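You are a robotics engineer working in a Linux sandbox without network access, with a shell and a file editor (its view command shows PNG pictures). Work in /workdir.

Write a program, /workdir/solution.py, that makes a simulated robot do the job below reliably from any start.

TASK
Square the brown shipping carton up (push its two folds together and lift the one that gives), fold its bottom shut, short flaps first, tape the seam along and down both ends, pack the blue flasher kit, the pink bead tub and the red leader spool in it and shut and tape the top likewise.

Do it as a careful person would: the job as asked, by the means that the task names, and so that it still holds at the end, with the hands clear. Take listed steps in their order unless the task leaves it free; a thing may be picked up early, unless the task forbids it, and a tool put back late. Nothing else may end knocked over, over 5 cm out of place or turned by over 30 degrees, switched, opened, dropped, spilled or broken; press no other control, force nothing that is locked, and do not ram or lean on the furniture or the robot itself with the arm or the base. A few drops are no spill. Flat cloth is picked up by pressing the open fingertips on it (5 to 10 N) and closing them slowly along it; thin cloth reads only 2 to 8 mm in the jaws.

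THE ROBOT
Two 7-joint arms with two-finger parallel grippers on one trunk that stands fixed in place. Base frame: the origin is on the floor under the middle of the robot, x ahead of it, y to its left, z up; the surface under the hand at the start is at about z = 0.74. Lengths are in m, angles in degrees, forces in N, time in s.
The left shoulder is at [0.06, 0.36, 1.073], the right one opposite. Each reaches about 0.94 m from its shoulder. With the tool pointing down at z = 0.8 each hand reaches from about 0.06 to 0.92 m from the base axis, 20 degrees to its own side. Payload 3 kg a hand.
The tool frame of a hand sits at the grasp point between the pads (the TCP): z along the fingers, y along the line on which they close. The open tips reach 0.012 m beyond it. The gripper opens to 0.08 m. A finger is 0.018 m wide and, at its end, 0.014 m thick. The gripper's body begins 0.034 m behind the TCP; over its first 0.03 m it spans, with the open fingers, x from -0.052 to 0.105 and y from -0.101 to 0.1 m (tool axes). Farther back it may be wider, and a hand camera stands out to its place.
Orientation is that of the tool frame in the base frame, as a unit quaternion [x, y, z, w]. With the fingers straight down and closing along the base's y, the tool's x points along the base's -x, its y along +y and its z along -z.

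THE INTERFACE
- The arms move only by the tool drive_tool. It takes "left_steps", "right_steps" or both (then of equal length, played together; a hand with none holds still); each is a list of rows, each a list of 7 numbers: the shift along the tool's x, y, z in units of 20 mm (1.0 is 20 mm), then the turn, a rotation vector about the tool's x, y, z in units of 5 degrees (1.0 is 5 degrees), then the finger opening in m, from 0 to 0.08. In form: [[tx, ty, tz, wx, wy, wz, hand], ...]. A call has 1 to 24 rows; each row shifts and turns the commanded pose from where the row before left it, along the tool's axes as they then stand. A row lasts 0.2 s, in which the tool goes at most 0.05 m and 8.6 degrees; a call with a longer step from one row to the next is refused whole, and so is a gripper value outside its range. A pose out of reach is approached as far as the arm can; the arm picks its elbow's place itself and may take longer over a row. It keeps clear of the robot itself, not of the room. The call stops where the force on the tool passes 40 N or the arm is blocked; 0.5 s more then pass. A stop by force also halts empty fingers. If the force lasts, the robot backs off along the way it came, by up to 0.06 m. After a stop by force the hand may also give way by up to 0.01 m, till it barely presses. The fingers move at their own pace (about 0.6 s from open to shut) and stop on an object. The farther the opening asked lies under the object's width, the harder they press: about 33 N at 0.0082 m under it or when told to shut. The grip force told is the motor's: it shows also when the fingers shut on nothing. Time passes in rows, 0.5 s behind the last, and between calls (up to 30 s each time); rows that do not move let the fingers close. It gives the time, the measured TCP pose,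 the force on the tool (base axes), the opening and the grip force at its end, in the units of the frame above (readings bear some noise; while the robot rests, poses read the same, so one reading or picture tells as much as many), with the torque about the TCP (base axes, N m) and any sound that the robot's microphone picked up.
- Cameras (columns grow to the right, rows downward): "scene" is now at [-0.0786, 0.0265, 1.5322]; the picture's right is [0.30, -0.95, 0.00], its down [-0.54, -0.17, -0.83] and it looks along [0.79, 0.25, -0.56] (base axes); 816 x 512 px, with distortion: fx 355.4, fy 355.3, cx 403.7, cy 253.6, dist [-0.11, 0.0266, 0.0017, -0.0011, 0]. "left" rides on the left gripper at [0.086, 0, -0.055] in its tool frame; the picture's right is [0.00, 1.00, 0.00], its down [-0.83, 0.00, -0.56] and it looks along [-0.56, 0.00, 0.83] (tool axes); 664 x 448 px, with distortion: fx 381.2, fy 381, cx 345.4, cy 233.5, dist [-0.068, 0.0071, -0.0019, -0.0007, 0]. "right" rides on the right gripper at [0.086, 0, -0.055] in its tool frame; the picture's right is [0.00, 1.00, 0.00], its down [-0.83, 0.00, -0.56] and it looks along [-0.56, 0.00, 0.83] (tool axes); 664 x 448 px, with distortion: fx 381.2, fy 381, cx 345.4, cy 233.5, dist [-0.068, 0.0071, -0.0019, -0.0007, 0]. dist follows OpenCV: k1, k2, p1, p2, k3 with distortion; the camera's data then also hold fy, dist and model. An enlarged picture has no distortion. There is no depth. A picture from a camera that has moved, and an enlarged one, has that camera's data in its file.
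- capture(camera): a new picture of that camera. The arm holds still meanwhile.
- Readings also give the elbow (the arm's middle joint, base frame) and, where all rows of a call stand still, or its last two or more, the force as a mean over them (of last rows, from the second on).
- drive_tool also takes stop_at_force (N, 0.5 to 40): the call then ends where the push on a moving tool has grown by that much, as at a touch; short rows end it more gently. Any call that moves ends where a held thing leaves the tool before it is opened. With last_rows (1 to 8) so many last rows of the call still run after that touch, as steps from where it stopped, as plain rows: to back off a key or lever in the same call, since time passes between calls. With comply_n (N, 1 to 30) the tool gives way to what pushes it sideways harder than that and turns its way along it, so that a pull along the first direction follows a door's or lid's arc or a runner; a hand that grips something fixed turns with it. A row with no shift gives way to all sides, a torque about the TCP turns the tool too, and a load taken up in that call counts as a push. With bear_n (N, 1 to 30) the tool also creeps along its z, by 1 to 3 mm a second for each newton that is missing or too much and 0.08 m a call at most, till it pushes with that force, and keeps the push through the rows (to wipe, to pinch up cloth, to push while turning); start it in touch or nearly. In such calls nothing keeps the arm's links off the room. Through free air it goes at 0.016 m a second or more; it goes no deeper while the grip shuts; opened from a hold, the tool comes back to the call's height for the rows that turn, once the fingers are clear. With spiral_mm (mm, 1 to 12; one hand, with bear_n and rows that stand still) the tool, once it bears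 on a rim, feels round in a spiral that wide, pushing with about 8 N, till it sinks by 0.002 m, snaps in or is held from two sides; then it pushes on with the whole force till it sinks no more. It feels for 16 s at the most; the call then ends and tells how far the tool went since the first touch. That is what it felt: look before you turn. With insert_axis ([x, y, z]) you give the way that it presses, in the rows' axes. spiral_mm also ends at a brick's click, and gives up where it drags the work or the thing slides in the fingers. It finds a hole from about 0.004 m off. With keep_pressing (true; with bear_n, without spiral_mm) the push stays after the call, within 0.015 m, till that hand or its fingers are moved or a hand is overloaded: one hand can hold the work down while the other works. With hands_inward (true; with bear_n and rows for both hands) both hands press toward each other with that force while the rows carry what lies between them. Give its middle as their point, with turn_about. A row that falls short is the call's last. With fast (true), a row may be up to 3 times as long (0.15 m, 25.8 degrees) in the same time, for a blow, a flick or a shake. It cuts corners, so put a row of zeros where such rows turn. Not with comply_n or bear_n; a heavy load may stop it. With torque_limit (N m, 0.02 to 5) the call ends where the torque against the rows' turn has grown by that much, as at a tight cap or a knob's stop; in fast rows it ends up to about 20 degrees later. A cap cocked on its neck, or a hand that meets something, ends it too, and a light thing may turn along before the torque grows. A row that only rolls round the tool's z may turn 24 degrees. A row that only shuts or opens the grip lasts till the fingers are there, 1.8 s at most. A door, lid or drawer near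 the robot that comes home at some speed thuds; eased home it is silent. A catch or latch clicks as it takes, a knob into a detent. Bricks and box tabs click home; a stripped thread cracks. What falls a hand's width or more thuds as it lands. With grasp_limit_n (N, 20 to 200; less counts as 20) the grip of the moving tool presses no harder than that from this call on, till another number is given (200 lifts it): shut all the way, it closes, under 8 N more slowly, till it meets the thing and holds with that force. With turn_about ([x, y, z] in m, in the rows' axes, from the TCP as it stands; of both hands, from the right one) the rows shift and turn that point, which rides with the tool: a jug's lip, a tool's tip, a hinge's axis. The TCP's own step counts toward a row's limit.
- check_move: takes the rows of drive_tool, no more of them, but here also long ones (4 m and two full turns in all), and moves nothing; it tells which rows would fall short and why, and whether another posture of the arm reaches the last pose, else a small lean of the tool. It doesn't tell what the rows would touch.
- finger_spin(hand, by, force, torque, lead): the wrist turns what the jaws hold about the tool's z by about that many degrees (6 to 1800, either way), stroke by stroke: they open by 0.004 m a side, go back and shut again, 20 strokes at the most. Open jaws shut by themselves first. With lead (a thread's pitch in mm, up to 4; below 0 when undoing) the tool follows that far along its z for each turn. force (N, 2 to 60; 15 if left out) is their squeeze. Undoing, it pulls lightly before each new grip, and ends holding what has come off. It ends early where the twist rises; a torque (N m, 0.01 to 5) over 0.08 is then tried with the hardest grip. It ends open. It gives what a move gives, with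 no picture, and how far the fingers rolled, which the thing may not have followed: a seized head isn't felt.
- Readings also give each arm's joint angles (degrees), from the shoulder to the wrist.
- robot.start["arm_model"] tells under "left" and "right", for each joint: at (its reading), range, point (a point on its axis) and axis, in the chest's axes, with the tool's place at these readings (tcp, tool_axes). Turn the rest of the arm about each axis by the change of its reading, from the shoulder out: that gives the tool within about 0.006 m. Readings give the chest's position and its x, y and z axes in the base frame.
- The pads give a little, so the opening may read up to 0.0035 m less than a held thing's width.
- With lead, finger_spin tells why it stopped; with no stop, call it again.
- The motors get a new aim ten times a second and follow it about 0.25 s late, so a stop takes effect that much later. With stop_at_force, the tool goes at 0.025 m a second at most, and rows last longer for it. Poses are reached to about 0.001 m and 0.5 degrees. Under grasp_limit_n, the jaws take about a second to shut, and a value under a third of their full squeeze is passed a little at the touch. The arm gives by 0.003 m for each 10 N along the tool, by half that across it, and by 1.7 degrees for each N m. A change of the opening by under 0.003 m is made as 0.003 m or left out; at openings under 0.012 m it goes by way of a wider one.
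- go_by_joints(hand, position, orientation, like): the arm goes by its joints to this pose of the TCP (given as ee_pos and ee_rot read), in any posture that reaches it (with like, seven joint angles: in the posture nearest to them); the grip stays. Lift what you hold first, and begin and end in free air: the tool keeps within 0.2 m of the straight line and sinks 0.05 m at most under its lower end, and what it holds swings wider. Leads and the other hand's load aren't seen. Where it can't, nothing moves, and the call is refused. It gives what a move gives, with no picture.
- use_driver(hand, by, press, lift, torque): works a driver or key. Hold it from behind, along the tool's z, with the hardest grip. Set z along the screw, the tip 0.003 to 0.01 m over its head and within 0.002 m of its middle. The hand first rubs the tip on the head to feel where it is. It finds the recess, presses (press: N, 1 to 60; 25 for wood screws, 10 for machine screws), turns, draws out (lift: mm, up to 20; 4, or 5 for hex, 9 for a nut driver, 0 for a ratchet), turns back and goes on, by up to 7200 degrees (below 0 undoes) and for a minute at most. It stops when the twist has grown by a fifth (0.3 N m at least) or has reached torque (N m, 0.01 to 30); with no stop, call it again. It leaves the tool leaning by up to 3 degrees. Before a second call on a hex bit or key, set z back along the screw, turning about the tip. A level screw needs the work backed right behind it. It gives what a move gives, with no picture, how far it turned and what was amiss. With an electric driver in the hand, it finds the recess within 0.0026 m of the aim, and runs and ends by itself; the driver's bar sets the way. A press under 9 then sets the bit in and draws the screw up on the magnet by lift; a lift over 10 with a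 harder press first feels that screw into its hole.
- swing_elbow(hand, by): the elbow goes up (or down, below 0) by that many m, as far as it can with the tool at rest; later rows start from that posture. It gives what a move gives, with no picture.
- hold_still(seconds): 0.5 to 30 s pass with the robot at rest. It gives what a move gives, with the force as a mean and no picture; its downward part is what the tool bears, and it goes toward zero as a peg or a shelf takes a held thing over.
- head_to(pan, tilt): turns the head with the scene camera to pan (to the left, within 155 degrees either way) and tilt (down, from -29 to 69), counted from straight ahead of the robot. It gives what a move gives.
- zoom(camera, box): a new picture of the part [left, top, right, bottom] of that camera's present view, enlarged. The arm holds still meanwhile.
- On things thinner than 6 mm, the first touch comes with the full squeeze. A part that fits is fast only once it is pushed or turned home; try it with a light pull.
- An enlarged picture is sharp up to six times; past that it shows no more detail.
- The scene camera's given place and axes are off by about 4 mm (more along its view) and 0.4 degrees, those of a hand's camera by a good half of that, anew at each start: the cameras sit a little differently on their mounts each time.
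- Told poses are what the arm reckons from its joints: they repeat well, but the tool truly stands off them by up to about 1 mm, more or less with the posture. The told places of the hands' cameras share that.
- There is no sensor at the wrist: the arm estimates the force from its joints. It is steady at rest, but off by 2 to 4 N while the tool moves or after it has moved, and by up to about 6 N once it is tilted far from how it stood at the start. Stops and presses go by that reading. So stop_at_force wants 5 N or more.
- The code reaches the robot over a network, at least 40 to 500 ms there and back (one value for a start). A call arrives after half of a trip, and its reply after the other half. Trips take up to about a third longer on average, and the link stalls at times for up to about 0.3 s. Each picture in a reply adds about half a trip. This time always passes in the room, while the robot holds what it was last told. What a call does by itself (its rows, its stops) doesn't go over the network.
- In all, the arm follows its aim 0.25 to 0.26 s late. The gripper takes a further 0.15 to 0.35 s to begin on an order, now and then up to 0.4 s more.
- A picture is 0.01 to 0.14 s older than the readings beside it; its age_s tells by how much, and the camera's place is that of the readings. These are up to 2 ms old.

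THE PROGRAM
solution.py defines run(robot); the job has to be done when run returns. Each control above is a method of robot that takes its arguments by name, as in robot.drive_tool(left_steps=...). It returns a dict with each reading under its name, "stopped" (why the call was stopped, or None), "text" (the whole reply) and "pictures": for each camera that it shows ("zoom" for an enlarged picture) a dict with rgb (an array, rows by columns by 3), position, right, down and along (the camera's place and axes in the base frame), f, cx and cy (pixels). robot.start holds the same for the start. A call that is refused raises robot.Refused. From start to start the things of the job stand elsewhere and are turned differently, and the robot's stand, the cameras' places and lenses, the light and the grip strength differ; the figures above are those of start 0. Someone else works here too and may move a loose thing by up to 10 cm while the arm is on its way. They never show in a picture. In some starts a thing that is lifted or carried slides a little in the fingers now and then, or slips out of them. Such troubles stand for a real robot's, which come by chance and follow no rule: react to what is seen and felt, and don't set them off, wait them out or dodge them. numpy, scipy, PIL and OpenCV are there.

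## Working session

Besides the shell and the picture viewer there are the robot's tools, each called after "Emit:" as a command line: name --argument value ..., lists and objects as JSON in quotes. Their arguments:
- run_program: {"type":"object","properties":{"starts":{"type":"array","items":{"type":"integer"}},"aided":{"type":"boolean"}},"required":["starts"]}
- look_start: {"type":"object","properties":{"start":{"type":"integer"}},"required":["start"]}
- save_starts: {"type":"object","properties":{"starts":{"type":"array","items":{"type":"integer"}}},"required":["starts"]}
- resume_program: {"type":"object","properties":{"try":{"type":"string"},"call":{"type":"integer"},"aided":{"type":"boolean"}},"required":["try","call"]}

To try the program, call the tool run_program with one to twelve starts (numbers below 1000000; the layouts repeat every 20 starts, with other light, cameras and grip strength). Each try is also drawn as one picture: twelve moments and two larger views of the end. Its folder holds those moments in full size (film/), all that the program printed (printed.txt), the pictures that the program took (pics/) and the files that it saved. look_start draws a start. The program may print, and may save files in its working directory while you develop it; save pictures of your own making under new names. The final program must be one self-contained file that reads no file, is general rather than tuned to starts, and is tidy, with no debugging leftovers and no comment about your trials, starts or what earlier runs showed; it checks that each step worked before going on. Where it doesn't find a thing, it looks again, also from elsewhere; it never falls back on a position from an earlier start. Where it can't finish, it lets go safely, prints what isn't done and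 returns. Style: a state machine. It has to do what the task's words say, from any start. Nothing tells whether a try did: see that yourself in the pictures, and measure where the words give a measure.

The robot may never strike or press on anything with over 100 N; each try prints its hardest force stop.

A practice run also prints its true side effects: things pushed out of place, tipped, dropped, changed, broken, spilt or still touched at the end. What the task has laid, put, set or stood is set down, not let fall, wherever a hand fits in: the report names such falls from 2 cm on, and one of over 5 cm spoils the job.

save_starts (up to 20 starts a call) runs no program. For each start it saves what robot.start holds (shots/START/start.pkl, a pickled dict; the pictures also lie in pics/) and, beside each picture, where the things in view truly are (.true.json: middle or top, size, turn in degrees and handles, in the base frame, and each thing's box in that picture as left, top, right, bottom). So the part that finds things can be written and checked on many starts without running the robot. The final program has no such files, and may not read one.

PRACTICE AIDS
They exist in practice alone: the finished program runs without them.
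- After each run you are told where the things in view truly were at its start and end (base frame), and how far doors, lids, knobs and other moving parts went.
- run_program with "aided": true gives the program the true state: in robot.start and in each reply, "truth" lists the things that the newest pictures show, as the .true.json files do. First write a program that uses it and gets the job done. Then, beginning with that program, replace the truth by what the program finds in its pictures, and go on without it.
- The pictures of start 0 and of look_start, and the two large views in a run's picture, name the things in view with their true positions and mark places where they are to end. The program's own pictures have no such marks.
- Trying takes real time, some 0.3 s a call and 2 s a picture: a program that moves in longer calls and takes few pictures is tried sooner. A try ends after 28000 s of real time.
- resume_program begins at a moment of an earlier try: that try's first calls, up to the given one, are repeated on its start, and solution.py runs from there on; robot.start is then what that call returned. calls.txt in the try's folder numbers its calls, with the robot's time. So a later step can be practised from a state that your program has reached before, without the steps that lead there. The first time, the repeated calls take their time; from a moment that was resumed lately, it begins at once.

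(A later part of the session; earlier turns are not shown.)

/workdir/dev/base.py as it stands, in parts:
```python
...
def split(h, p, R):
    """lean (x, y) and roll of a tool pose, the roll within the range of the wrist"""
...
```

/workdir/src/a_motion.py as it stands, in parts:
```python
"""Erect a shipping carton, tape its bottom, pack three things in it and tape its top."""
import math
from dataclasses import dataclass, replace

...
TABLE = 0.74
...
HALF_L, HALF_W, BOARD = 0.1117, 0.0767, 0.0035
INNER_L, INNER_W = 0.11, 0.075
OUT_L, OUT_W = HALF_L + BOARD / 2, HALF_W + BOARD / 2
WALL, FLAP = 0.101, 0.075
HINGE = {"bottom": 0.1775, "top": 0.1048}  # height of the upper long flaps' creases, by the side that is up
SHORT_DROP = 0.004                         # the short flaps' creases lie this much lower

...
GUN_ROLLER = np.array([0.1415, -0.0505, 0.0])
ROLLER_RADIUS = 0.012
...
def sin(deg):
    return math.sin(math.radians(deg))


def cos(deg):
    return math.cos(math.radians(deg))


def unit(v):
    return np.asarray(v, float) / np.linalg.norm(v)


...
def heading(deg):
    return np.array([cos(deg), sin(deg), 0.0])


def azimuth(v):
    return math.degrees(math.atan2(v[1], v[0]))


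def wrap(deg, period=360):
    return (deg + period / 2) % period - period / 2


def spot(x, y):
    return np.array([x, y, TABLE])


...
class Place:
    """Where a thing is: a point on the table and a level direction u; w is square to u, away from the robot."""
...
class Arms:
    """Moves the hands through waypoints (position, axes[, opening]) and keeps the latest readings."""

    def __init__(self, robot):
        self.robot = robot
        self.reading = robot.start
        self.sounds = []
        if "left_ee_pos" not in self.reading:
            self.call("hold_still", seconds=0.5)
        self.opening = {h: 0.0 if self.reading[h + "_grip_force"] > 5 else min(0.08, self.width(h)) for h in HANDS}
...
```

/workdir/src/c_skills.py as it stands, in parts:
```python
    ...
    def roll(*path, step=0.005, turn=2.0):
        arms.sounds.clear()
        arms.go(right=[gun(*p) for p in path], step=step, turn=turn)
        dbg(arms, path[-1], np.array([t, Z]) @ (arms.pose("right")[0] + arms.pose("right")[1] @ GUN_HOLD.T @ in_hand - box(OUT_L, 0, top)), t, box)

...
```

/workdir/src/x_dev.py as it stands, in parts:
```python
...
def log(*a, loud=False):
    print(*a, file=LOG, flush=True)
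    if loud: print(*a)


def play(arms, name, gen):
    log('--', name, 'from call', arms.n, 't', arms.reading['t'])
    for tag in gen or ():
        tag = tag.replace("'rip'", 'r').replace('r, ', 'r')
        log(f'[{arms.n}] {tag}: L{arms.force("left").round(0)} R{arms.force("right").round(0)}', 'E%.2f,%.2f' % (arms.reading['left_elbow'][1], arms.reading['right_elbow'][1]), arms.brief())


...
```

```bash
cd /workdir; cat > src/b_vision.py <<'E'
# ---------------------------------------------------------------- seeing

# Colours as (log red/green, log blue/green, tolerance), counted from the colour of the table's mat.
MAT = ((0.0, 0.0, 0.14),)
BOARD_BROWN = ((0.43, -0.22, 0.2),)
TAPE_ORANGE = ((0.63, -0.58, 0.25),)
RED = ((1.15, 0.0, 0.35), (0.75, 0.0, 0.2))
BLUE = ((-0.2, 0.55, 0.3), (0.02, 0.38, 0.14))
PINK = ((1.05, 0.48, 0.25), (0.72, 0.35, 0.15))
WHITE = ((0.18, 0.15, 0.1),)


class View:
    """A picture without distortion, as colours, and the camera that took it."""

    def __init__(self, camera, picture):
        self.position = np.array(picture["position"], float)
        self.axes = np.array([picture[k] for k in ("right", "down", "along")], float)
        self.focal = np.array([picture["f"], picture.get("fy", picture["f"])])
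        self.centre = np.array([picture["cx"], picture["cy"]])
        self.play = np.repeat([0.003, 0.005] if camera == "scene" else [0.0017, 0.003], 3)  # of its mount, in m and rad
        K = np.array([[self.focal[0], 0, self.centre[0]], [0, self.focal[1], self.centre[1]], [0, 0, 1]])
        rgb = cv2.undistort(np.ascontiguousarray(picture["rgb"]), K, np.array(picture.get("dist", [0] * 5), float))
        light = np.log(cv2.GaussianBlur(rgb.astype(np.float32), (0, 0), 0.6) + 4)
        chroma = light[..., [0, 2]] - light[..., [1]]
        green = (chroma.sum(-1) < -0.2) & (chroma[..., 0] < 0.1)
        self.chroma = chroma - (np.median(chroma[green], 0) if green.mean() > 0.01 else -0.17)
        self.size = np.array(rgb.shape[1::-1])
        self.maps = {}

    def shows(self, colours):
        """For each pixel, from 0 to 1, how well it has one of the colours."""
        if colours not in self.maps:
            off = np.min([np.linalg.norm(self.chroma - c[:2], axis=-1) / c[2] for c in colours], 0)
            self.maps[colours] = np.clip(2.5 - 2 * off, 0, 1).astype(np.float32)
        return self.maps[colours]

    def local(self, points):
        return (points - self.position) @ self.axes.T

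    def pixel(self, local):
        return local[..., :2] / np.maximum(local[..., 2:], 0.01) * self.focal + self.centre

    def project(self, points):
        return self.pixel(self.local(points))


def sample(image, pixels, outside=0.0):
    """An image's values at a two-dimensional array of pixels."""
    return cv2.remap(image, pixels.astype(np.float32), None, cv2.INTER_LINEAR, borderValue=outside)


def block(corner, *edges):
    return corner + np.array(list(itertools.product((0, 1), repeat=3))) @ np.array(edges)


def drum(centre, radius, axis):
    """The rims of a cylinder from centre to centre + axis."""
    across = unit(np.cross(axis, [1, 2, 3]))
    turns = np.arange(24)[:, None] * math.pi / 12
    rim = centre + 1.005 * radius * (np.cos(turns) * across + np.sin(turns) * np.cross(unit(axis), across))
    return np.vstack([rim, rim + axis])


def carton_solids(stance, skew, near, far, left, right):
    """Walls and flaps; the angles are those of the flaps on the upper end, or on the near end if the carton lies."""
    across = INNER_W * np.array([-cos(skew), sin(skew), 0])
    corners = [INNER_L * X - across, -INNER_L * X - across, -INNER_L * X + across, INNER_L * X + across]
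    solids = []
    for k, angle in enumerate((far, right, near, left)):
        along = corners[(k + 1) % 4] - corners[k]
        gap, crease = 0.002 * unit(along), WALL / 2 - (SHORT_DROP if k % 2 else 0)
        out = np.array([-along[1], along[0], 0]) / np.linalg.norm(along)
        solids.append(block(corners[k] - crease * Z, along, 2 * crease * Z, BOARD * out))
        for end, fold in ((Z, angle), (-Z, 90 if stance == "top" else 0)):
            normal = out * cos(fold) + end * sin(fold)
            solids.append(block(corners[k] + gap + crease * end + BOARD / 2 * (out - normal), along - 2 * gap,
                                FLAP * (end * cos(fold) - out * sin(fold)), BOARD * normal))
    if stance in HINGE:
        return [s + (HINGE[stance] - WALL / 2) * Z for s in solids]
    return [(s + across)[:, [0, 2, 1]] + BOARD * Z for s in solids]


def gun_solids():
    return [drum(np.array([0.036, 0.009, 0.004]), 0.054, 0.049 * Z), drum(GUN_ROLLER + 0.004 * Z, ROLLER_RADIUS, 0.049 * Z),
            block(np.array([-0.153, -0.0285, 0.011]), 0.128 * X, 0.022 * Y, 0.036 * Z)]


@dataclass(frozen=True)
class Model:
    """A thing in one of its stances. solids(*form) are convex bodies in its own frame; form is a list of angles."""
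    stance: str
    solids: object
    colours: tuple
    height: float
    radius: float
    forms: tuple = ((),)
    headings: tuple = (0,)

    def bodies(self, pose):
        """The solids in the room, for a pose (x, y, heading, *form)."""
        R = np.array([[cos(pose[2]), sin(pose[2]), 0], [-sin(pose[2]), cos(pose[2]), 0], Z])
        return [s @ R + spot(*pose[:2]) for s in self.solids(*pose[3:])]


@dataclass
class Sighting:
    """A model laid over the pictures; fit is the share of its outline that agrees with them."""
    model: Model
    pose: np.ndarray
    cover: float
    fit: float

    @property
    def place(self):
        return Place(spot(*self.pose[:2]), heading(self.pose[2]))


def outline(view, bodies):
    """The bodies' projected hulls, as indices into their stacked corners, and the pixels that they cover."""
    local = view.local(np.vstack(bodies))
    pixels, first = view.pixel(local).astype(np.float32), np.cumsum([0, *map(len, bodies)])
    hulls = [a + cv2.convexHull(pixels[a:b], returnPoints=False)[:, 0] for a, b in zip(first, first[1:]) if local[a:b, 2].min() > 0.02]
    mask = np.zeros(view.size[::-1], np.uint8)
    for hull in hulls:
        cv2.fillConvexPoly(mask, (pixels[hull] * 16).astype(np.int32), 1, shift=4)
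    return hulls, mask


def climb(model, views, pose, rounds):
    """Change the pose while that makes the model cover more of its colours and less of anything else."""
    gains = [view.shows(model.colours) * 1.3 - view.shows(MAT) * 0.7 - 0.3 for view in views]

    def cover(p):
        bodies = model.bodies(p)
        masks = [outline(view, bodies)[1] for view in views]
        return sum(cv2.mean(gain, mask)[0] * cv2.countNonZero(mask) for gain, mask in zip(gains, masks))

    pose = np.array(pose, float)
    best, stride = cover(pose), np.array([model.radius / 4, model.radius / 4, 12, *[24] * (len(pose) - 3)])
    for _ in range(rounds):
        for k in [*range(len(pose))] * 2:
            for way in (1, -1):
                while (score := cover(trial := pose + way * stride * (np.arange(len(pose)) == k))) > best + 0.002 * abs(best):
                    pose, best = trial, score
        stride /= 2
    return pose, best


def edge_points(model, view, pose, reach):
    """Points of the model's outline as pairs of corners with a share, and how far out of it the picture's edge lies."""
    bodies = model.bodies(pose)
    corners = np.vstack(bodies)
    hulls, mask = outline(view, bodies)
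    pixels = view.project(corners)
    found = [(i, j, (k + 0.5) / count) for hull in hulls for i, j in zip(hull, np.roll(hull, -1))
             for count in [min(60, round(np.linalg.norm(pixels[j] - pixels[i]) / 5 + 0.2))] for k in range(count)]
    if not found:
        return None
    i, j, share = map(np.array, zip(*found))
    at = view.project(corners[i] + share[:, None] * (corners[j] - corners[i]))
    normal = (pixels[j] - pixels[i])[:, ::-1] * [1, -1]
    normal /= np.linalg.norm(normal, axis=1)[:, None]
    offsets = np.arange(-reach - 3, reach + 3.1, 0.5)
    line = at[:, None] + offsets[:, None] * normal[:, None]
    free = sample(mask, at[:, None] + np.array([[2.5], [4]]) * normal[:, None], 1).max(1) == 0
    mat, own = sample(view.shows(MAT), line), sample(view.shows(model.colours), line)
    rise = (mat[:, 8:-4] - mat[:, 4:-8]) * mat[:, 12:] * np.maximum(own[:, :-12], own[:, 2:-10])
    peak = np.argmax(rise * (1 - 0.3 * np.abs(offsets[6:-6]) / reach), 1)
    near = np.clip(rise, 0, 1) * (np.abs(np.arange(rise.shape[1]) - peak[:, None]) <= 3)
    offset = near @ offsets[6:-6] / (near.sum(1) + 1e-6)
    telling = free & (np.minimum(mat + own, 1)[:, [0, -1]].min(1) > 0.4)
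    return [v[telling] for v in (i, j, share, normal, offset, near.max(1) > 0.25)]


def refine(model, views, pose):
    """Move the model's outline onto the pictures' edges, granting each camera the play of its mount."""
    n = len(pose)
    nudge = np.array([1e-4, 1e-4, *[0.1] * (n - 2)])
    spread = np.concatenate([[0.05, 0.05, 20], [10] * (n - 3), *(view.play for view in views)])
    state, agree = np.zeros(len(spread)), []
    for reach in (12, 8, 6, 4, 4):
        now = pose + state[:n]
        corners = [np.vstack(model.bodies(p)) for p in (now, *(now + np.diag(nudge)))]
        H, g, agree = np.diag(spread ** -2.0), -state / spread ** 2, []
        for c, view in enumerate(views):
            mount = slice(n + 6 * c, n + 6 * c + 6)
            view = copy.copy(view)
            view.position = view.position - state[mount][:3] @ view.axes
            view.axes = Rot.from_rotvec(state[mount][3:]).as_matrix() @ view.axes
            if not (points := edge_points(model, view, now, reach)):
                continue
            i, j, share, normal, offset, seen = points
            q, *nudged = [view.local(v[i] + share[:, None] * (v[j] - v[i])) for v in corners]
            moves = [(v - q) / d for v, d in zip(nudged, nudge)] + [0 * q + a for a in np.eye(3)] + [np.cross(a, q) for a in np.eye(3)]
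            slope = normal * view.focal / q[:, 2:]
            slope = np.column_stack([slope, -(slope * q[:, :2]).sum(1) / q[:, 2]])
            J = np.zeros((len(q), len(state)))
            J[:, :n], J[:, mount] = np.split(np.einsum("kpa,pa->pk", np.array(moves), slope), [n], 1)
            weight = seen / (1 + (3 * offset / reach) ** 2) / 2.5 ** 2
            H += J.T @ (weight[:, None] * J)
            g += J.T @ (weight * offset)
            agree += list(seen & (np.abs(offset) < 2.5))
        state += np.linalg.solve(H, g)
    return pose + state[:n], sum(agree) / (len(agree) + 5)


def plan_view(views, colours, z):
    """Over the table's grid, at a height: in how many of the views each point has the colours, and in how many it lies."""
    pixels = [view.project(GRID + z * Z) for view in views]
    return (sum(sample(view.shows(colours), p) for view, p in zip(views, pixels)),
            sum(((p > 0) & (p < view.size - 1)).all(-1) for view, p in zip(views, pixels)))


def likely_spots(model, views, count):
    """Where the views agree on a patch of the model's colours."""
    shown, seen = plan_view(views, model.colours, model.height * 0.6)
    score = cv2.GaussianBlur((shown / np.maximum(seen, 1) * (shown > 0.6 * seen)).astype(np.float32), (0, 0), 0.5 * model.radius / CELL)
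    for _ in range(count):
        best = GRID[np.unravel_index(np.argmax(score), score.shape)]
        if score.max() > 0.1:
            yield best[:2]
        score[np.linalg.norm(GRID - best, axis=-1) < 1.5 * model.radius] = 0


def sight(model, views, pose, rounds=4):
    pose, cover = climb(model, views, pose, rounds)
    pose, fit = refine(model, views, pose)
    return Sighting(model, pose, cover, fit)


def search(model, views, count):
    """The model fitted at each of the likeliest spots."""
    for at in likely_spots(model, views, count):
        starts = [climb(model, views, [*at, h, *form], 1) for h in model.headings for form in model.forms]
        yield sight(model, views, max(starts, key=lambda start: start[1])[0])


CELL = 0.005
GRID = np.stack(np.meshgrid(np.arange(0.15, 1.0, CELL), np.arange(-0.85, 0.6, CELL), TABLE, indexing="ij"), -1)[:, :, 0]

CARDBOARD = BOARD_BROWN + TAPE_ORANGE
FLAP_FORMS = ((90, 0, 0, 0, 0), (90, 0, 0, 65, 65), (90, 50, 50, 88, 88))
CARTON = {
    "lying": Model("lying", lambda skew: carton_solids("lying", np.clip(skew, 2, 150), 0, 0, 0, 0), CARDBOARD, 0.05, 0.15, ((2,), (90,)), (70, 110)),
    "bottom": Model("bottom", partial(carton_solids, "bottom"), CARDBOARD, 0.18, 0.12, FLAP_FORMS, (40, 90)),
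    "side": Model("side", lambda: carton_solids("side", 90, 90, 90, 90, 90), CARDBOARD, 0.15, 0.12, ((),), (90,)),
    "top": Model("top", partial(carton_solids, "top"), CARDBOARD, 0.11, 0.12, (*FLAP_FORMS, (90, -50, -50, 0, 0)), (40, 90)),
}
GUN = Model("flat", gun_solids, TAPE_ORANGE + RED, 0.05, 0.06, headings=tuple(range(0, 360, 30)))
E
sed -i 's/^import math$/import copy\nimport itertools\nimport math/; s/^from dataclasses import dataclass, replace/from dataclasses import dataclass, replace\nfrom functools import partial/; s/^WALL, FLAP = 0.101, 0.075/WALL, FLAP = 0.104, 0.0735/' src/a_motion.py; grep -n "FLAP\b\|WALL\b" src/c_skills.py
cat > dev/vt.py <<'E'
import pickle,glob,sys,time,numpy as np
exec(open('/workdir/src/a_motion.py').read()); exec(open('/workdir/src/b_vision.py').read())
np.set_printoptions(precision=1,suppress=True,linewidth=220)
N='brown shipping carton'
def load(f,cams=('left','right','scene')):
    tag,pics,T,r=pickle.load(open(f,'rb'))
    vs=[View(c,p) for c,p in pics.items() if c in cams]
    for v,p in zip(vs,[p for c,p in pics.items() if c in cams]):
        K=np.array([[v.focal[0],0,v.centre[0]],[0,v.focal[1],v.centre[1]],[0,0,1]]); v.rgb=cv2.undistort(p['rgb'],K,np.array(p.get('dist',[0]*5),float))
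    return tag,vs,T,r
def stance(tag):
    if tag in('first','flat','dragged','lying','drag_hover','open_hover','stand_hover'): return 'lying'
    if tag=='lying_shut': return 'side'
    return 'bottom' if tag.startswith('bottom') else 'top'
def truth(tag,TT):
    st=stance(tag); T={n[22:]:t for n,t in TT.items() if n.startswith(N)}
    c=lambda n:np.array(T[n]['centre'])
    skew=T['left wall']['now'] if 'left wall' in T else T['right wall']['now'] if 'right wall' in T else 180-T['back wall']['now']
    yaw=T['']['yaw']+180
    if st in('lying','side'): return np.array([*c('')[:2],yaw,*([skew] if st=='lying' else [])])
    u=unit((c('left wall')-c('right wall'))*[1,1,0]); at=(c('left wall')+c('right wall'))/2
    k='bottom' if st=='bottom' else 'top'
    a=lambda n:T[n+' '+k+' flap']['now'] if n+' '+k+' flap' in T else 90
    nf=('front','back') if st=='bottom' else ('back','front')
    return np.array([*at[:2],azimuth(u),skew if st=='bottom' else 180-skew,a(nf[0]),a(nf[1]),a('left'),a('right')])
def draw(vs,items,out,H=448):
    ims=[]
    for v in vs:
        im=cv2.resize(v.rgb[:,:,::-1],None,fx=1,fy=1)
        for m,p in items:
            mask=outline(v,m.bodies(p))[1]
            cv2.drawContours(im,cv2.findContours(mask,cv2.RETR_LIST,cv2.CHAIN_APPROX_NONE)[0],-1,(255,0,255),1)
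        ims.append(cv2.resize(im,(int(H*1.5),H),interpolation=cv2.INTER_AREA))
    im=np.hstack(ims)
    if out: cv2.imwrite(out,im)
    return im
def err(p,t):
    e=p-t; e[:2]*=1000; return e
E
cat > dev/v1.py <<'E'
from vt import *
for f in sorted(glob.glob(sys.argv[1])):
    tag,vs,T,r=load(f)
    if len(vs)<3 or 'hover' in tag: continue
    try: t=truth(tag,T)
    except KeyError as e: print(tag,'no truth',e); continue
    m=CARTON[stance(tag)]; t0=time.time()
    s=next(search(m,vs,1))
    print(f.split('/')[2][4:],tag.ljust(16),err(s.pose,t),'fit %.2f'%s.fit,'%.1fs'%(time.time()-t0))
E
cd dev; python3 v1.py '../runs/066_start13/look_*.pkl'
```

```text
269:        edge = box(0.025 * side, 0, hinge) + out * (HALF_W + FLAP * sin(angle)) + Z * FLAP * cos(angle)
start13 first            [-1.7 -2.3  0.1  1.3] fit 0.99 0.3s
start13 flat             [-2.5 -3.5 -0.   1.1] fit 0.98 0.3s
start13 dragged          [-3.3 -0.7 -0.1  1.5] fit 0.99 0.3s
start13 lying            [-2.4 -0.4  0.3 -0.5] fit 0.95 0.3s
start13 bottom_open      [-1.7 -1.1 -0.1  2.  -0.3  0.5 -0.  -0.2] fit 0.91 0.5s
start13 bottom_short     [-2.  -1.6  0.2 -0.2 -0.1  0.6  0.2 -0.6] fit 0.87 0.7s
start13 bottom_long      [ -2.4  -0.4  -0.    4.9   1.6 -27.5 -25.5 -30.7] fit 0.76 0.5s
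start13 bottom_roof      [-3.2  0.3 -0.2  0.7  1.6  0.2  0.6  0.6] fit 0.93 0.5s
start13 bottom_taped     [-2.8 -0.  -0.1 -0.  -3.6  1.  -7.  -2.1] fit 0.90 0.6s
start13 bottom_back      [ -2.3  -1.2   0.1  -0.6  -6.4  -1.8 -21.4 -20.3] fit 0.87 0.6s
start13 lying_shut       [-1.9 -0.5  0.2] fit 0.93 0.2s
start13 top_empty        [-1.8 -0.7 -0.1 -0.1 -0.2  0.5  0.1 -0.9] fit 0.92 0.6s
start13 top_pack0        [-1.  -0.6  0.   0.  -1.3  0.2  0.8 -1.3] fit 0.88 0.6s
start13 top_pack0        [-1.2 -0.9  0.  -0.  -1.3  0.3  0.7 -1.3] fit 0.89 0.6s
start13 top_pack1        [-1.1 -1.1  0.   0.  -1.2  0.1  0.6 -1.2] fit 0.90 0.6s
start13 top_pack1        [-1.  -0.8 -0.   0.  -1.3  0.2  1.  -1.2] fit 0.90 0.7s
start13 top_pack2        [-1.  -1.  -0.   0.1 -1.4 -0.   0.6 -1.3] fit 0.91 0.8s
start13 top_open         [-1.1 -1.  -0.   0.  -1.3 -0.1  0.9 -1.3] fit 0.91 0.7s
start13 top_short_spread [-1.8 -0.8  0.2 -0.1 -1.5  0.  10.2  5.9] fit 0.92 0.7s
start13 top_short        [-1.6 -0.7 -0.1 -0.2 -0.5  0.4  9.6  6.4] fit 0.92 0.7s
start13 top_long         [-1.6 -0.6  0.1 -0.1  1.1  1.6  1.2 -5.2] fit 0.96 0.7s
top_roof no truth 'left wall'
top_taped no truth 'left wall'
start13 top_back         [-2.  -0.7  0.1 -0.2 -1.5 -1.8 -6.9 -9.2] fit 0.92 0.7s
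start13 end              [-2.1 -0.5  0.2 -0.1 -1.4 -8.  -7.  -8.7] fit 0.92 0.6s
```

```bash
cd /workdir/dev; cat > v2.py <<'E'
from vt import *
from multiprocessing import Pool
def one(d):
    rows=[];bad=[]
    for f in sorted(glob.glob(d+'/look_*.pkl')):
        tag=pickle.load(open(f,'rb'))[0]
        if 'hover' in tag or 'above' in tag or 'lifted' in tag or 'over' in tag or tag in('end','x'): continue
        tag,vs,T,r=load(f)
        try: t=truth(tag,T)
        except KeyError as e: t=None
        m=CARTON[stance(tag)]; s=next(search(m,vs,1))
        if t is None:
            if s.fit<0.8: bad.append((tag,'fit',round(s.fit,2)))
            continue
        e=err(s.pose,t); e[2]=wrap(e[2],180); rows.append([*e[:3],*(e[3:4] if len(e)>3 else [0]),s.fit])
        fl=len(e)>4 and (np.abs(e[4:6]).max()>12 or (t[4]<30 and np.abs(e[6:]).max()>25))
        if np.abs(e[:2]).max()>5 or abs(e[2])>1.5 or (len(e)>3 and abs(e[3])>3) or s.fit<0.8 or fl: bad.append((tag,e,round(s.fit,2)))
    rows=np.array(rows)
    return d,len(rows),np.median(rows,0),np.percentile(np.abs(rows-np.median(rows,0)),90,0),bad
if __name__=='__main__':
    cv2.setNumThreads(1)
    for d,n,m,s,bad in Pool(2).map(one,sorted(glob.glob('../runs/06[16]_*'))+['../runs/070_start15']):
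        print(d[8:],n,'median',m,'spread',s)
        for b in bad[:7]: print('     ',*b)
E
OMP_NUM_THREADS=1 python3 v2.py
```

```text
061_start1 22 median [-0.9  1.4  0.1  0.1  0.9] spread [ 20.5 175.2  29.    3.1   0.3]
      bottom_long [ -1.    1.7   0.1   5.1   2.3   0.9 -13.1  -4.1] 0.93
      tape_side [117.  196.   32.3  -2.7 -22.3  97.8  88.1  88. ] 0.45
      tape_down [169.  421.3  56.5  -3.1  56.   49.8  88.   88. ] 0.0
      gun_after [ 21.7 245.1  82.7   6.4  20.   76.6  88.   88. ] 0.65
061_start17 19 median [-1.1 -1.1 -0.1  0.1  0.9] spread [ 63.3 201.4   9.8  12.9   0.5]
      bottom_open [-1.1 -2.4 -0.1  9.6 -0.3  0.6  0.4 -0.2] 0.9
      bottom_long [-0.9 -2.7 -0.1  4.8  1.4  1.1 -8.9 -3.8] 0.93
      tape_side [ 83.2 228.8  56.   29.1 -55.6  41.2 136.9  89. ] 0.32
      tape_down [162.  461.5  -1.4   0.2 -18.    0.9  -0.3  96. ] 0.0
      gun_after [ 10.5 193.2  43.4  26.7  -7.2  63.   87.8  88. ] 0.45
      bottom_taped [-2.4 -0.8 -0.1 -5.1  2.6  0.7  2.1  0.3] 0.95
      lying_shut [-2.1  0.  -0.5] 0.63Traceback (most recent call last):
  File "/workdir/dev/v2.py", line 22, in <module>
    for d,n,m,s,bad in Pool(2).map(one,sorted(glob.glob('../runs/06[16]_*'))+['../runs/070_start15']):
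        ^^^^^^^^^^^
TypeError: cannot unpack non-iterable NoneType object
```

```bash
cd /workdir/dev; sed -i "s/tag in('end','x')/tag in('end','x','tape_side','tape_down','gun_after') or ('061_start1' in d and d[-1] in '78' and tag[:3] not in ('fir','fla','dra','bot') and tag!='lying')/" v2.py; OMP_NUM_THREADS=1 python3 v2.py
```

```text
061_start1 19 median [-1.   1.3  0.   0.1  0.9] spread [0.9 0.8 0.2 1.3 0. ]
      bottom_long [ -1.    1.7   0.1   5.1   2.3   0.9 -13.1  -4.1] 0.93
061_start17 10 median [-1.2 -2.   0.1  0.3  0.9] spread [1.2 1.4 0.2 5.8 0.1]
      bottom_open [-1.1 -2.4 -0.1  9.6 -0.3  0.6  0.4 -0.2] 0.9
      bottom_long [-0.9 -2.7 -0.1  4.8  1.4  1.1 -8.9 -3.8] 0.93
      bottom_taped [-2.4 -0.8 -0.1 -5.1  2.6  0.7  2.1  0.3] 0.95
061_start18 10 median [-3.9 -2.6 -0.1  0.5  1. ] spread [2.7 2.7 0.3 1.3 0.1]
      first [-6.7 -3.  -0.3  0.8] 0.98
      flat [-6.8 -4.  -0.3  0.4] 0.99
      bottom_roof [ -3.3   0.7  -0.    0.6   0.2  16.9 -66.3  -6.2] 0.86
      bottom_taped [-3.8 -2.5 -0.1 -4.3  0.8  1.7 -4.5 -0.3] 0.86
061_start4 13 median [-1.4 -1.4  0.1  0.6  1. ] spread [2.9 2.3 0.2 3.6 0. ]
      flat [-5.3 -3.8  0.1  0.6] 0.97
      bottom_open [-1.4 -1.3 -0.  10.8 -2.5 -0.9 -0.1 -0.6] 0.93
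      bottom_long [-1.5 -1.9 -0.1  4.9  1.2  0.5 -9.4 -4.5] 0.95
066_start10 20 median [-3.  -3.1 -0.1 -0.1  0.9] spread [1.3 0.7 0.3 1.4 0. ]
      flat [-4.9 -5.4  0.   0.6] 0.95
      bottom_long [-3.3 -3.4  0.2  5.   1.9  1.1 -8.6 -4.1] 0.95
      bottom_back [ -2.9  -3.6  -0.2   0.2   1.5 -48.8  -2.9  -5.9] 0.79
066_start13 22 median [-1.8 -0.7  0.   0.   0.9] spread [1.  1.  0.2 1.5 0.1]
      bottom_long [ -2.4  -0.4  -0.    4.9   1.6 -27.5 -25.5 -30.7] 0.76
066_start15 8 median [-1.2  1.4 -0.1  0.2  1. ] spread [1.7 1.  0.3 3.3 0. ]
      bottom_open [-1.   0.8 -0.2 10.   2.8  0.4  0.4 -0.3] 0.94
066_start2 15 median [ 0.5  0.9 -0.   0.1  0.9] spread [2.  1.  0.3 2.9 0. ]
      bottom_open [ 1.   0.6 -0.2  4.5 -3.1  0.6  0.1  0.3] 0.98
      bottom_long [ 0.5  1.7 -0.   4.9  1.5  1.  -8.1 -3.7] 0.95
066_start3 7 median [ 0.4  0.4 -0.   0.8  1. ] spread [2.1 1.4 0.3 1.5 0.1]
066_start8 21 median [ 1.2 -0.4  0.1  0.1  0.9] spread [1.  1.5 0.4 1.  0. ]
      bottom_long [  1.2  -0.8   0.1   3.7   1.9   1.1 -18.9  -4.4] 0.9
070_start15 13 median [-0.8  1.4 -0.1  0.1  0.9] spread [0.6 0.8 0.3 0.3 0. ]
```

```bash
cd /workdir/dev; sed -i "s/skew if st=='bottom' else 180-skew/180-skew if st=='bottom' else skew/" vt.py; cat > v3.py <<'E'
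from vt import *
rows=[]
for g in sys.argv[1:]:
    f=sorted(glob.glob(g))[0]; tag,vs,T,r=load(f); m=CARTON[stance(tag)]; s=next(search(m,vs,1)); print(tag,s.pose*([1000,1000]+[1]*(len(s.pose)-2)),s.fit)
    ims=[]
    for v in vs:
        b=m.bodies(s.pose); px=v.project(np.vstack(b)); lo=np.maximum(px.min(0)-15,0).astype(int); hi=np.minimum(px.max(0)+15,v.size).astype(int)
        k=min(600/(hi-lo)[0],480/(hi-lo)[1]); im=cv2.resize(v.rgb[lo[1]:hi[1],lo[0]:hi[0],::-1],None,fx=k,fy=k,interpolation=cv2.INTER_CUBIC)
        im=np.clip(im*1.4,0,255).astype(np.uint8)
        i,j,sh,n,off,seen=edge_points(m,v,s.pose,6); c=np.vstack(b); at=v.project(c[i]+sh[:,None]*(c[j]-c[i]))
        for a,nn,o,se in zip(at,n,off,seen):
            P=lambda q:tuple(((q-lo+0.5)*k-0.5).round().astype(int))
            cv2.circle(im,P(a),1,(255,0,255) if se else (0,0,255),-1)
            if se: cv2.circle(im,P(a+o*nn),1,(0,255,255),-1)
        o=np.zeros((480,600,3),np.uint8); o[:im.shape[0],:im.shape[1]]=im[:480,:600]; ims.append(o)
    rows.append(np.hstack(ims))
cv2.imwrite('/tmp/a.png',np.vstack(rows))
E
python3 v3.py '../runs/061_start18/look*flat.pkl' '../runs/066_start10/look*bottom_long.pkl'
```

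```text
flat [567.2 -59.   86.7   2.4] 0.98805256869773
bottom_long [ 479.7 -123.4   88.1   92.5   54.5   51.9   80.1   84.6] 0.9500713266761769
```

View /tmp/a.png

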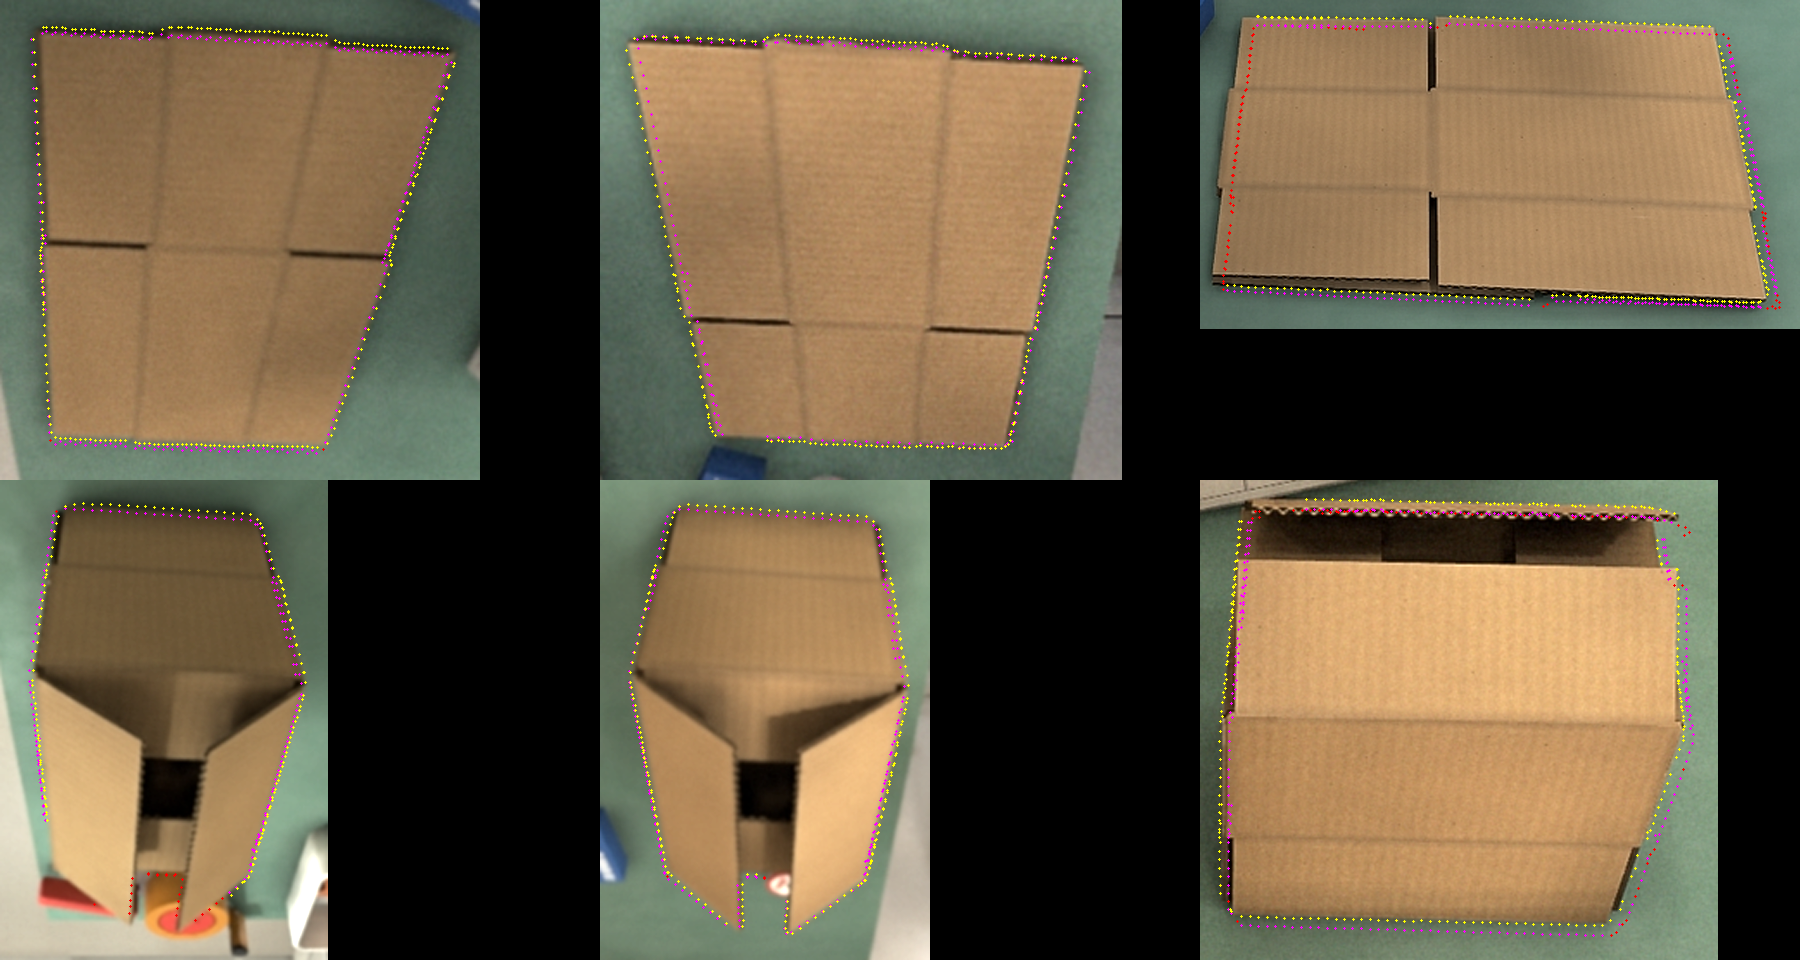

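```bash
cd /workdir; python3 - <<'E'
s=open('src/b_vision.py').read()
s=s.replace('''        self.position = np.array(picture["position"], float)
''','''        self.camera = camera
        self.position = np.array(picture["position"], float)
''')
s=s.replace('''        self.play = np.repeat([0.003, 0.005] if camera == "scene" else [0.0017, 0.003], 3)  # of its mount, in m and rad
''','')
s=s.replace('''    def shows(self, colours):''','''    def remounted(self, error):
        """The same picture from a camera that is shifted and turned by error, in its own axes."""
        view = copy.copy(self)
        view.position, view.axes = self.position - error[:3] @ self.axes, Rot.from_rotvec(error[3:]).as_matrix() @ self.axes
        return view

    def shows(self, colours):''')
s=s.replace('''def refine(model, views, pose):
    """Move the model's outline onto the pictures' edges, granting each camera the play of its mount."""''','''def refine(model, views, pose, play=0.3):
    """Move the model's outline onto the pictures' edges, granting the cameras that share of their mounts' play.

    Tells the pose, the share of the outline that agrees with the pictures, and the errors of the mounts.
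    """''')
s=s.replace("*(view.play for view in views)])","*(play * PLAY[c] for c in CAMERAS)])")
s=s.replace('''        for c, view in enumerate(views):
            mount = slice(n + 6 * c, n + 6 * c + 6)
            view = copy.copy(view)
            view.position = view.position - state[mount][:3] @ view.axes
            view.axes = Rot.from_rotvec(state[mount][3:]).as_matrix() @ view.axes
''','''        for view in views:
            mount = n + 6 * CAMERAS.index(view.camera) + np.arange(6)
            view = view.remounted(state[mount])
''')
s=s.replace("return pose + state[:n], sum(agree) / (len(agree) + 5)","return pose + state[:n], sum(agree) / (len(agree) + 5), dict(zip(CAMERAS, state[n:].reshape(3, 6)))")
s=s.replace('''def sight(model, views, pose, rounds=4):
    pose, cover = climb(model, views, pose, rounds)
    pose, fit = refine(model, views, pose)
''','''def sight(model, views, pose, rounds=4, play=0.3):
    pose, cover = climb(model, views, pose, rounds)
    pose, fit, _ = refine(model, views, pose, play)
''')
s=s.replace('''

class View:''','''
CAMERAS = ("left", "right", "scene")
PLAY = {"left": np.repeat([0.0017, 0.003], 3), "right": np.repeat([0.0017, 0.003], 3), "scene": np.repeat([0.004, 0.007], 3)}  # m, rad


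class View:''',1)
open('src/b_vision.py','w').write(s)
E
cd dev; cat > v4.py <<'E'
# true mount errors: bundle over all looks with the true pose
from vt import *
from multiprocessing import Pool
def looks(d):
    for f in sorted(glob.glob(d+'/look_*.pkl')):
        tag=pickle.load(open(f,'rb'))[0]
        if 'hover' in tag or 'above' in tag or 'lifted' in tag or 'over' in tag or tag in('end','x','tape_side','tape_down','gun_after') or ('061_start1' in d and d[-1] in '78' and tag[:3] not in ('fir','fla','dra','bot') and tag!='lying'): continue
        tag,vs,T,r=load(f)
        try: t=truth(tag,T)
        except KeyError as e: continue
        yield tag,vs,t
def one(d):
    L=[(CARTON[stance(tag)],vs,t) for tag,vs,t in looks(d) if tag[:6]!='top_pa']
    out=[]
    for c in range(3):
        e=np.zeros(6)
        for reach in (14,10,6,4):
            H=np.diag((2*PLAY[CAMERAS[c]])**-2.);g=-e@H; res=[]
            for m,vs,t in L:
                v=vs[c].remounted(e); P=edge_points(m,v,t,reach)
                if not P: continue
                i,j,sh,n,off,seen=P; V=np.vstack(m.bodies(t)); q=v.local(V[i]+sh[:,None]*(V[j]-V[i]))
                mv=[0*q+a for a in np.eye(3)]+[np.cross(a,q) for a in np.eye(3)]
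                sl=n*v.focal/q[:,2:]; sl=np.column_stack([sl,-(sl*q[:,:2]).sum(1)/q[:,2]]); J=np.einsum('kpa,pa->pk',np.array(mv),sl)
                w=seen/(1+(3*off/reach)**2)/4; H+=J.T@(w[:,None]*J); g+=J.T@(w*off); res+=list(off[seen])
            e+=np.linalg.solve(H,g)
        out.append((e,np.median(res),np.median(np.abs(res))))
    return d,out
if __name__=='__main__':
    cv2.setNumThreads(1); A=[]
    with Pool(2) as p:
      for d,out in p.map(one,sorted(glob.glob('../runs/06[16]_*'))):
        print(d[8:].ljust(12),*['%s %.1f %.1f|'%(np.r_[e[:3]*1000,e[3:]*1000],a,b) for e,a,b in out]); A.append([o[0]*1000 for o in out])
    print(np.mean(A,0)); print(np.std(A,0))
E
OMP_NUM_THREADS=1 python3 v4.py | sed 's/  */ /g'
```

```text
061_start1 [-1.1 -4.4 -4.8 -4.6 2.2 -0.8] 0.1 0.7| [ 1.9 -3.3 -2.9 -7.8 -0.5 -2.8] 0.2 0.7| [-4.5 7.3 -4.5 8.9 2.7 2.1] 0.1 0.6|
061_start17 [-1.2 -3.6 0.9 -3.4 -0.7 -4.3] 0.3 0.8| [ 0.1 -3.6 -4.7 -5.6 3.6 -3.9] 0.3 0.8| [ 0.1 9. -2.7 15.3 2.2 2. ] 0.0 0.6|
061_start18 [-4.6 -7. 2.6 -7.8 1.3 7.9] 0.2 0.8| [ 1.4 -2.4 -7.2 0.5 2. 3.3] 0.3 0.8| [ -7.8 5.4 -11. 6. 1.7 1.1] 0.1 0.6|
061_start4 [-2.4 -7.7 -1.7 -5.8 3. 2.5] 0.1 0.8| [ 2.3 -0.5 -10.4 3.3 -5. -1.3] 0.3 0.8| [ -5.9 4.4 -10.9 3.2 0. -1.8] 0.2 0.6|
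066_start10 [-4.4 2.2 -3.4 5. 6.7 3.2] 0.1 0.8| [ 5.5 -2.8 -7.8 3.3 -0.6 1.1] 0.3 0.8| [-0.1 8.3 -6. 13.4 -2.4 -2.8] 0.1 0.6|
066_start13 [-0.8 -0.7 -1.8 -1.8 -0.4 1.4] 0.2 0.9| [ 1.5 0.7 -4.2 -0.5 1.9 -0.9] 0.1 0.7| [ -2.2 10.1 -11.3 15.8 1.7 -4.1] -0.0 0.6|
066_start15 [-2.4 -1.3 -5.5 0.4 0.9 1.8] 0.4 0.9| [-0.2 -1.7 -1. -0.3 0.2 0.3] 0.3 0.8| [-8.9 9.3 -4. 12.4 4. 4.2] 0.1 0.5|
066_start2 [ 1. -4.9 -5.8 -3.4 0.5 1.1] 0.3 0.8| [ 1.4 -4.7 -2.1 -4. -0.4 -4.5] 0.1 0.7| [-5.9 8.4 1.9 10.6 7.8 2.7] 0.0 0.6|
066_start3 [-0.1 0.8 -6. -0.5 4.1 7.7] 0.3 0.8| [ 3.2 0.4 -5.5 -3.3 -3.7 -0.9] 0.3 0.8| [-3.9 13.2 -1.6 13.6 -4.2 2. ] 0.0 0.5|
066_start8 [ 2.9 -1. -2. 2.6 -5.4 -1.4] 0.2 0.7| [-0.3 1. -3.5 2.7 -3.3 -1.3] 0.1 0.7| [ 0.5 5.5 -1. 7.2 7.2 -6. ] 0.1 0.6|
[[-1.3 -2.8 -2.8 -1.9 1.2 1.9]
 [ 1.7 -1.7 -4.9 -1.2 -0.6 -1.1]
 [-3.9 8.1 -5.1 10.6 2.1 -0.1]]
[[2.2 3.1 2.8 3.7 3.1 3.6]
 [1.6 1.9 2.7 3.7 2.6 2.2]
 [3.2 2.5 4.4 4. 3.6 3.2]]
```

```bash
cd /workdir/dev; sed -i 's/gap, crease = 0.002 \* unit(along)/gap, crease = SLOT * unit(along)/' ../src/b_vision.py; sed -i 's/^SHORT_DROP = /SLOT = 0.002                               # a flap is this much narrower than its wall at each end\nSHORT_DROP = /' ../src/a_motion.py; cat > v5.py <<'E'
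import vt
from vt import *
from v4 import looks
from multiprocessing import Pool
names=['INNER_L','INNER_W','WALL','FLAP','BOARD','SHORT_DROP','SLOT','TABLE','hb','ht']
def setp(k,d):
    if k=='hb': vt.HINGE['bottom']+=d
    elif k=='ht': vt.HINGE['top']+=d
    else: setattr(vt,k,getattr(vt,k)+d)
def one(d):
    L=[(CARTON[stance(tag)],vs,t) for tag,vs,t in looks(d) if tag[:6]!='top_pa']
    HH=np.zeros((11,11));gg=np.zeros(11)
    for c in range(3):
        e=np.zeros(6)
        for reach in (14,10,6,4):
            H=np.zeros((17,17));g=np.zeros(17); H[:6,:6]=np.diag((1.5*PLAY[CAMERAS[c]])**-2.);g[:6]=-e@H[:6,:6]
            for m,vs,t in L:
                v=vs[c].remounted(e); P=edge_points(m,v,t,reach)
                if not P: continue
                i,j,sh,n,off,seen=P
                def Q(): V=np.vstack(m.bodies(t)); return v.local(V[i]+sh[:,None]*(V[j]-V[i]))
                q=Q(); mv=[0*q+a for a in np.eye(3)]+[np.cross(a,q) for a in np.eye(3)]
                for k in names: setp(k,1e-4); mv.append((Q()-q)/1e-4 if reach==4 else 0*q); setp(k,-1e-4)
                sl=n*v.focal/q[:,2:]; sl=np.column_stack([sl,-(sl*q[:,:2]).sum(1)/q[:,2]]); J=np.column_stack([np.einsum('kpa,pa->pk',np.array(mv),sl),np.full(len(q),1000.)])
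                w=seen/(1+(3*off/reach)**2)/9; H+=J.T@(w[:,None]*J); g+=J.T@(w*off)
            if reach>4: e+=np.linalg.solve(H[:6,:6],g[:6])
        A=np.linalg.solve(H[:6,:6],H[:6,6:]); HH+=H[6:,6:]-H[6:,:6]@A; gg+=g[6:]-A.T@g[:6]
    return HH,gg
if __name__=='__main__':
    cv2.setNumThreads(1)
    with Pool(2) as p: R=p.map(one,sorted(glob.glob('../runs/06[16]_*')))
    H=sum(r[0] for r in R); g=sum(r[1] for r in R)
    for keep in (range(11),[0,1,2,3,4,5,6,8,9,10],[0,1,2,3,4,5,6,8,9],[2,3,5,6,8,9,10],[3,10],[10]):
        k=list(keep); x=np.linalg.solve(H[np.ix_(k,k)]+np.eye(len(k))/0.003**2,g[k]); print({(names+['px'])[a]:round(b*1000,2) for a,b in zip(k,x.tolist())},'gain %.0f'%(x@g[k]))
E
OMP_NUM_THREADS=1 python3 v5.py
```

```text
{'INNER_L': 0.55, 'INNER_W': 0.21, 'WALL': -1.48, 'FLAP': 1.27, 'BOARD': -1.42, 'SHORT_DROP': -0.25, 'SLOT': 1.42, 'TABLE': 0.33, 'hb': -1.79, 'ht': -3.35, 'px': 1.46} gain 1983
{'INNER_L': 0.56, 'INNER_W': 0.21, 'WALL': -1.47, 'FLAP': 1.27, 'BOARD': -1.42, 'SHORT_DROP': -0.25, 'SLOT': 1.42, 'hb': -1.77, 'ht': -3.33, 'px': 1.46} gain 1983
{'INNER_L': 1.36, 'INNER_W': 0.5, 'WALL': 0.94, 'FLAP': 1.52, 'BOARD': -0.68, 'SHORT_DROP': 0.22, 'SLOT': 0.97, 'hb': 0.03, 'ht': -1.52} gain 1385
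{'WALL': -1.66, 'FLAP': 1.45, 'SHORT_DROP': -0.29, 'SLOT': 0.49, 'hb': -0.69, 'ht': -2.1, 'px': 0.71} gain 1147
{'FLAP': 0.89, 'px': 0.52} gain 788
{'px': 0.68} gain 424
```

```bash
cd /workdir; python3 - <<'E'
s=open('src/b_vision.py').read()
a=s.index("    offsets = np.arange(-reach - 3"); b=s.index("def refine(")
s=s[:a]+'''    free = sample(mask, at[:, None] + np.array([[2.5], [4]]) * normal[:, None], 1).max(1) == 0

    def across(image, offsets):
        return sample(image, at[:, None] + offsets[..., None] * normal[:, None])

    offsets = np.arange(-reach - 3, reach + 4.0)
    mat, own = across(view.shows(MAT), offsets), across(view.shows(model.colours), offsets)
    rise = (mat[:, 4:-2] - mat[:, 2:-4]) * mat[:, 6:] * np.maximum(own[:, :-6], own[:, 1:-5])
    rough = offsets[3:-3][np.argmax(rise * (1 - 0.3 * np.abs(offsets[3:-3]) / reach), 1)]
    tint = across(view.tint, rough[:, None] + np.arange(-3.75, 2, 0.5))
    inside = np.maximum(tint[:, :3].mean(1, keepdims=True), 0.25)
    offset = rough - 4 + 0.5 * np.clip(2.5 * tint / inside - 0.85, 0, 1).sum(1)
    telling = free & (np.minimum(mat + own, 1)[:, [0, -1]].min(1) > 0.4)
    return [v[telling] for v in (i, j, share, normal, offset, rise.max(1) > 0.25)]


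'''+s[b:]
s=s.replace('''        self.size = np.array(rgb''','''        self.tint = np.linalg.norm(self.chroma, axis=-1).astype(np.float32)
        self.size = np.array(rgb''')
open('src/b_vision.py','w').write(s)
E
cd dev; OMP_NUM_THREADS=1 python3 v5.py
```

```text
{'INNER_L': 0.52, 'INNER_W': 0.21, 'WALL': -1.55, 'FLAP': 1.36, 'BOARD': -1.53, 'SHORT_DROP': -0.26, 'SLOT': 1.35, 'TABLE': -0.15, 'hb': -1.74, 'ht': -3.37, 'px': 0.91} gain 1757
{'INNER_L': 0.51, 'INNER_W': 0.21, 'WALL': -1.56, 'FLAP': 1.36, 'BOARD': -1.53, 'SHORT_DROP': -0.26, 'SLOT': 1.35, 'hb': -1.75, 'ht': -3.38, 'px': 0.91} gain 1757
{'INNER_L': 1.05, 'INNER_W': 0.39, 'WALL': -0.08, 'FLAP': 1.58, 'BOARD': -1.05, 'SHORT_DROP': 0.04, 'SLOT': 1.09, 'hb': -0.61, 'ht': -2.29} gain 1499
{'WALL': -1.75, 'FLAP': 1.63, 'SHORT_DROP': -0.24, 'SLOT': 0.37, 'hb': -0.52, 'ht': -2.07, 'px': 0.15} gain 810
{'FLAP': 0.98, 'px': -0.01} gain 483
{'px': 0.19} gain 38
```

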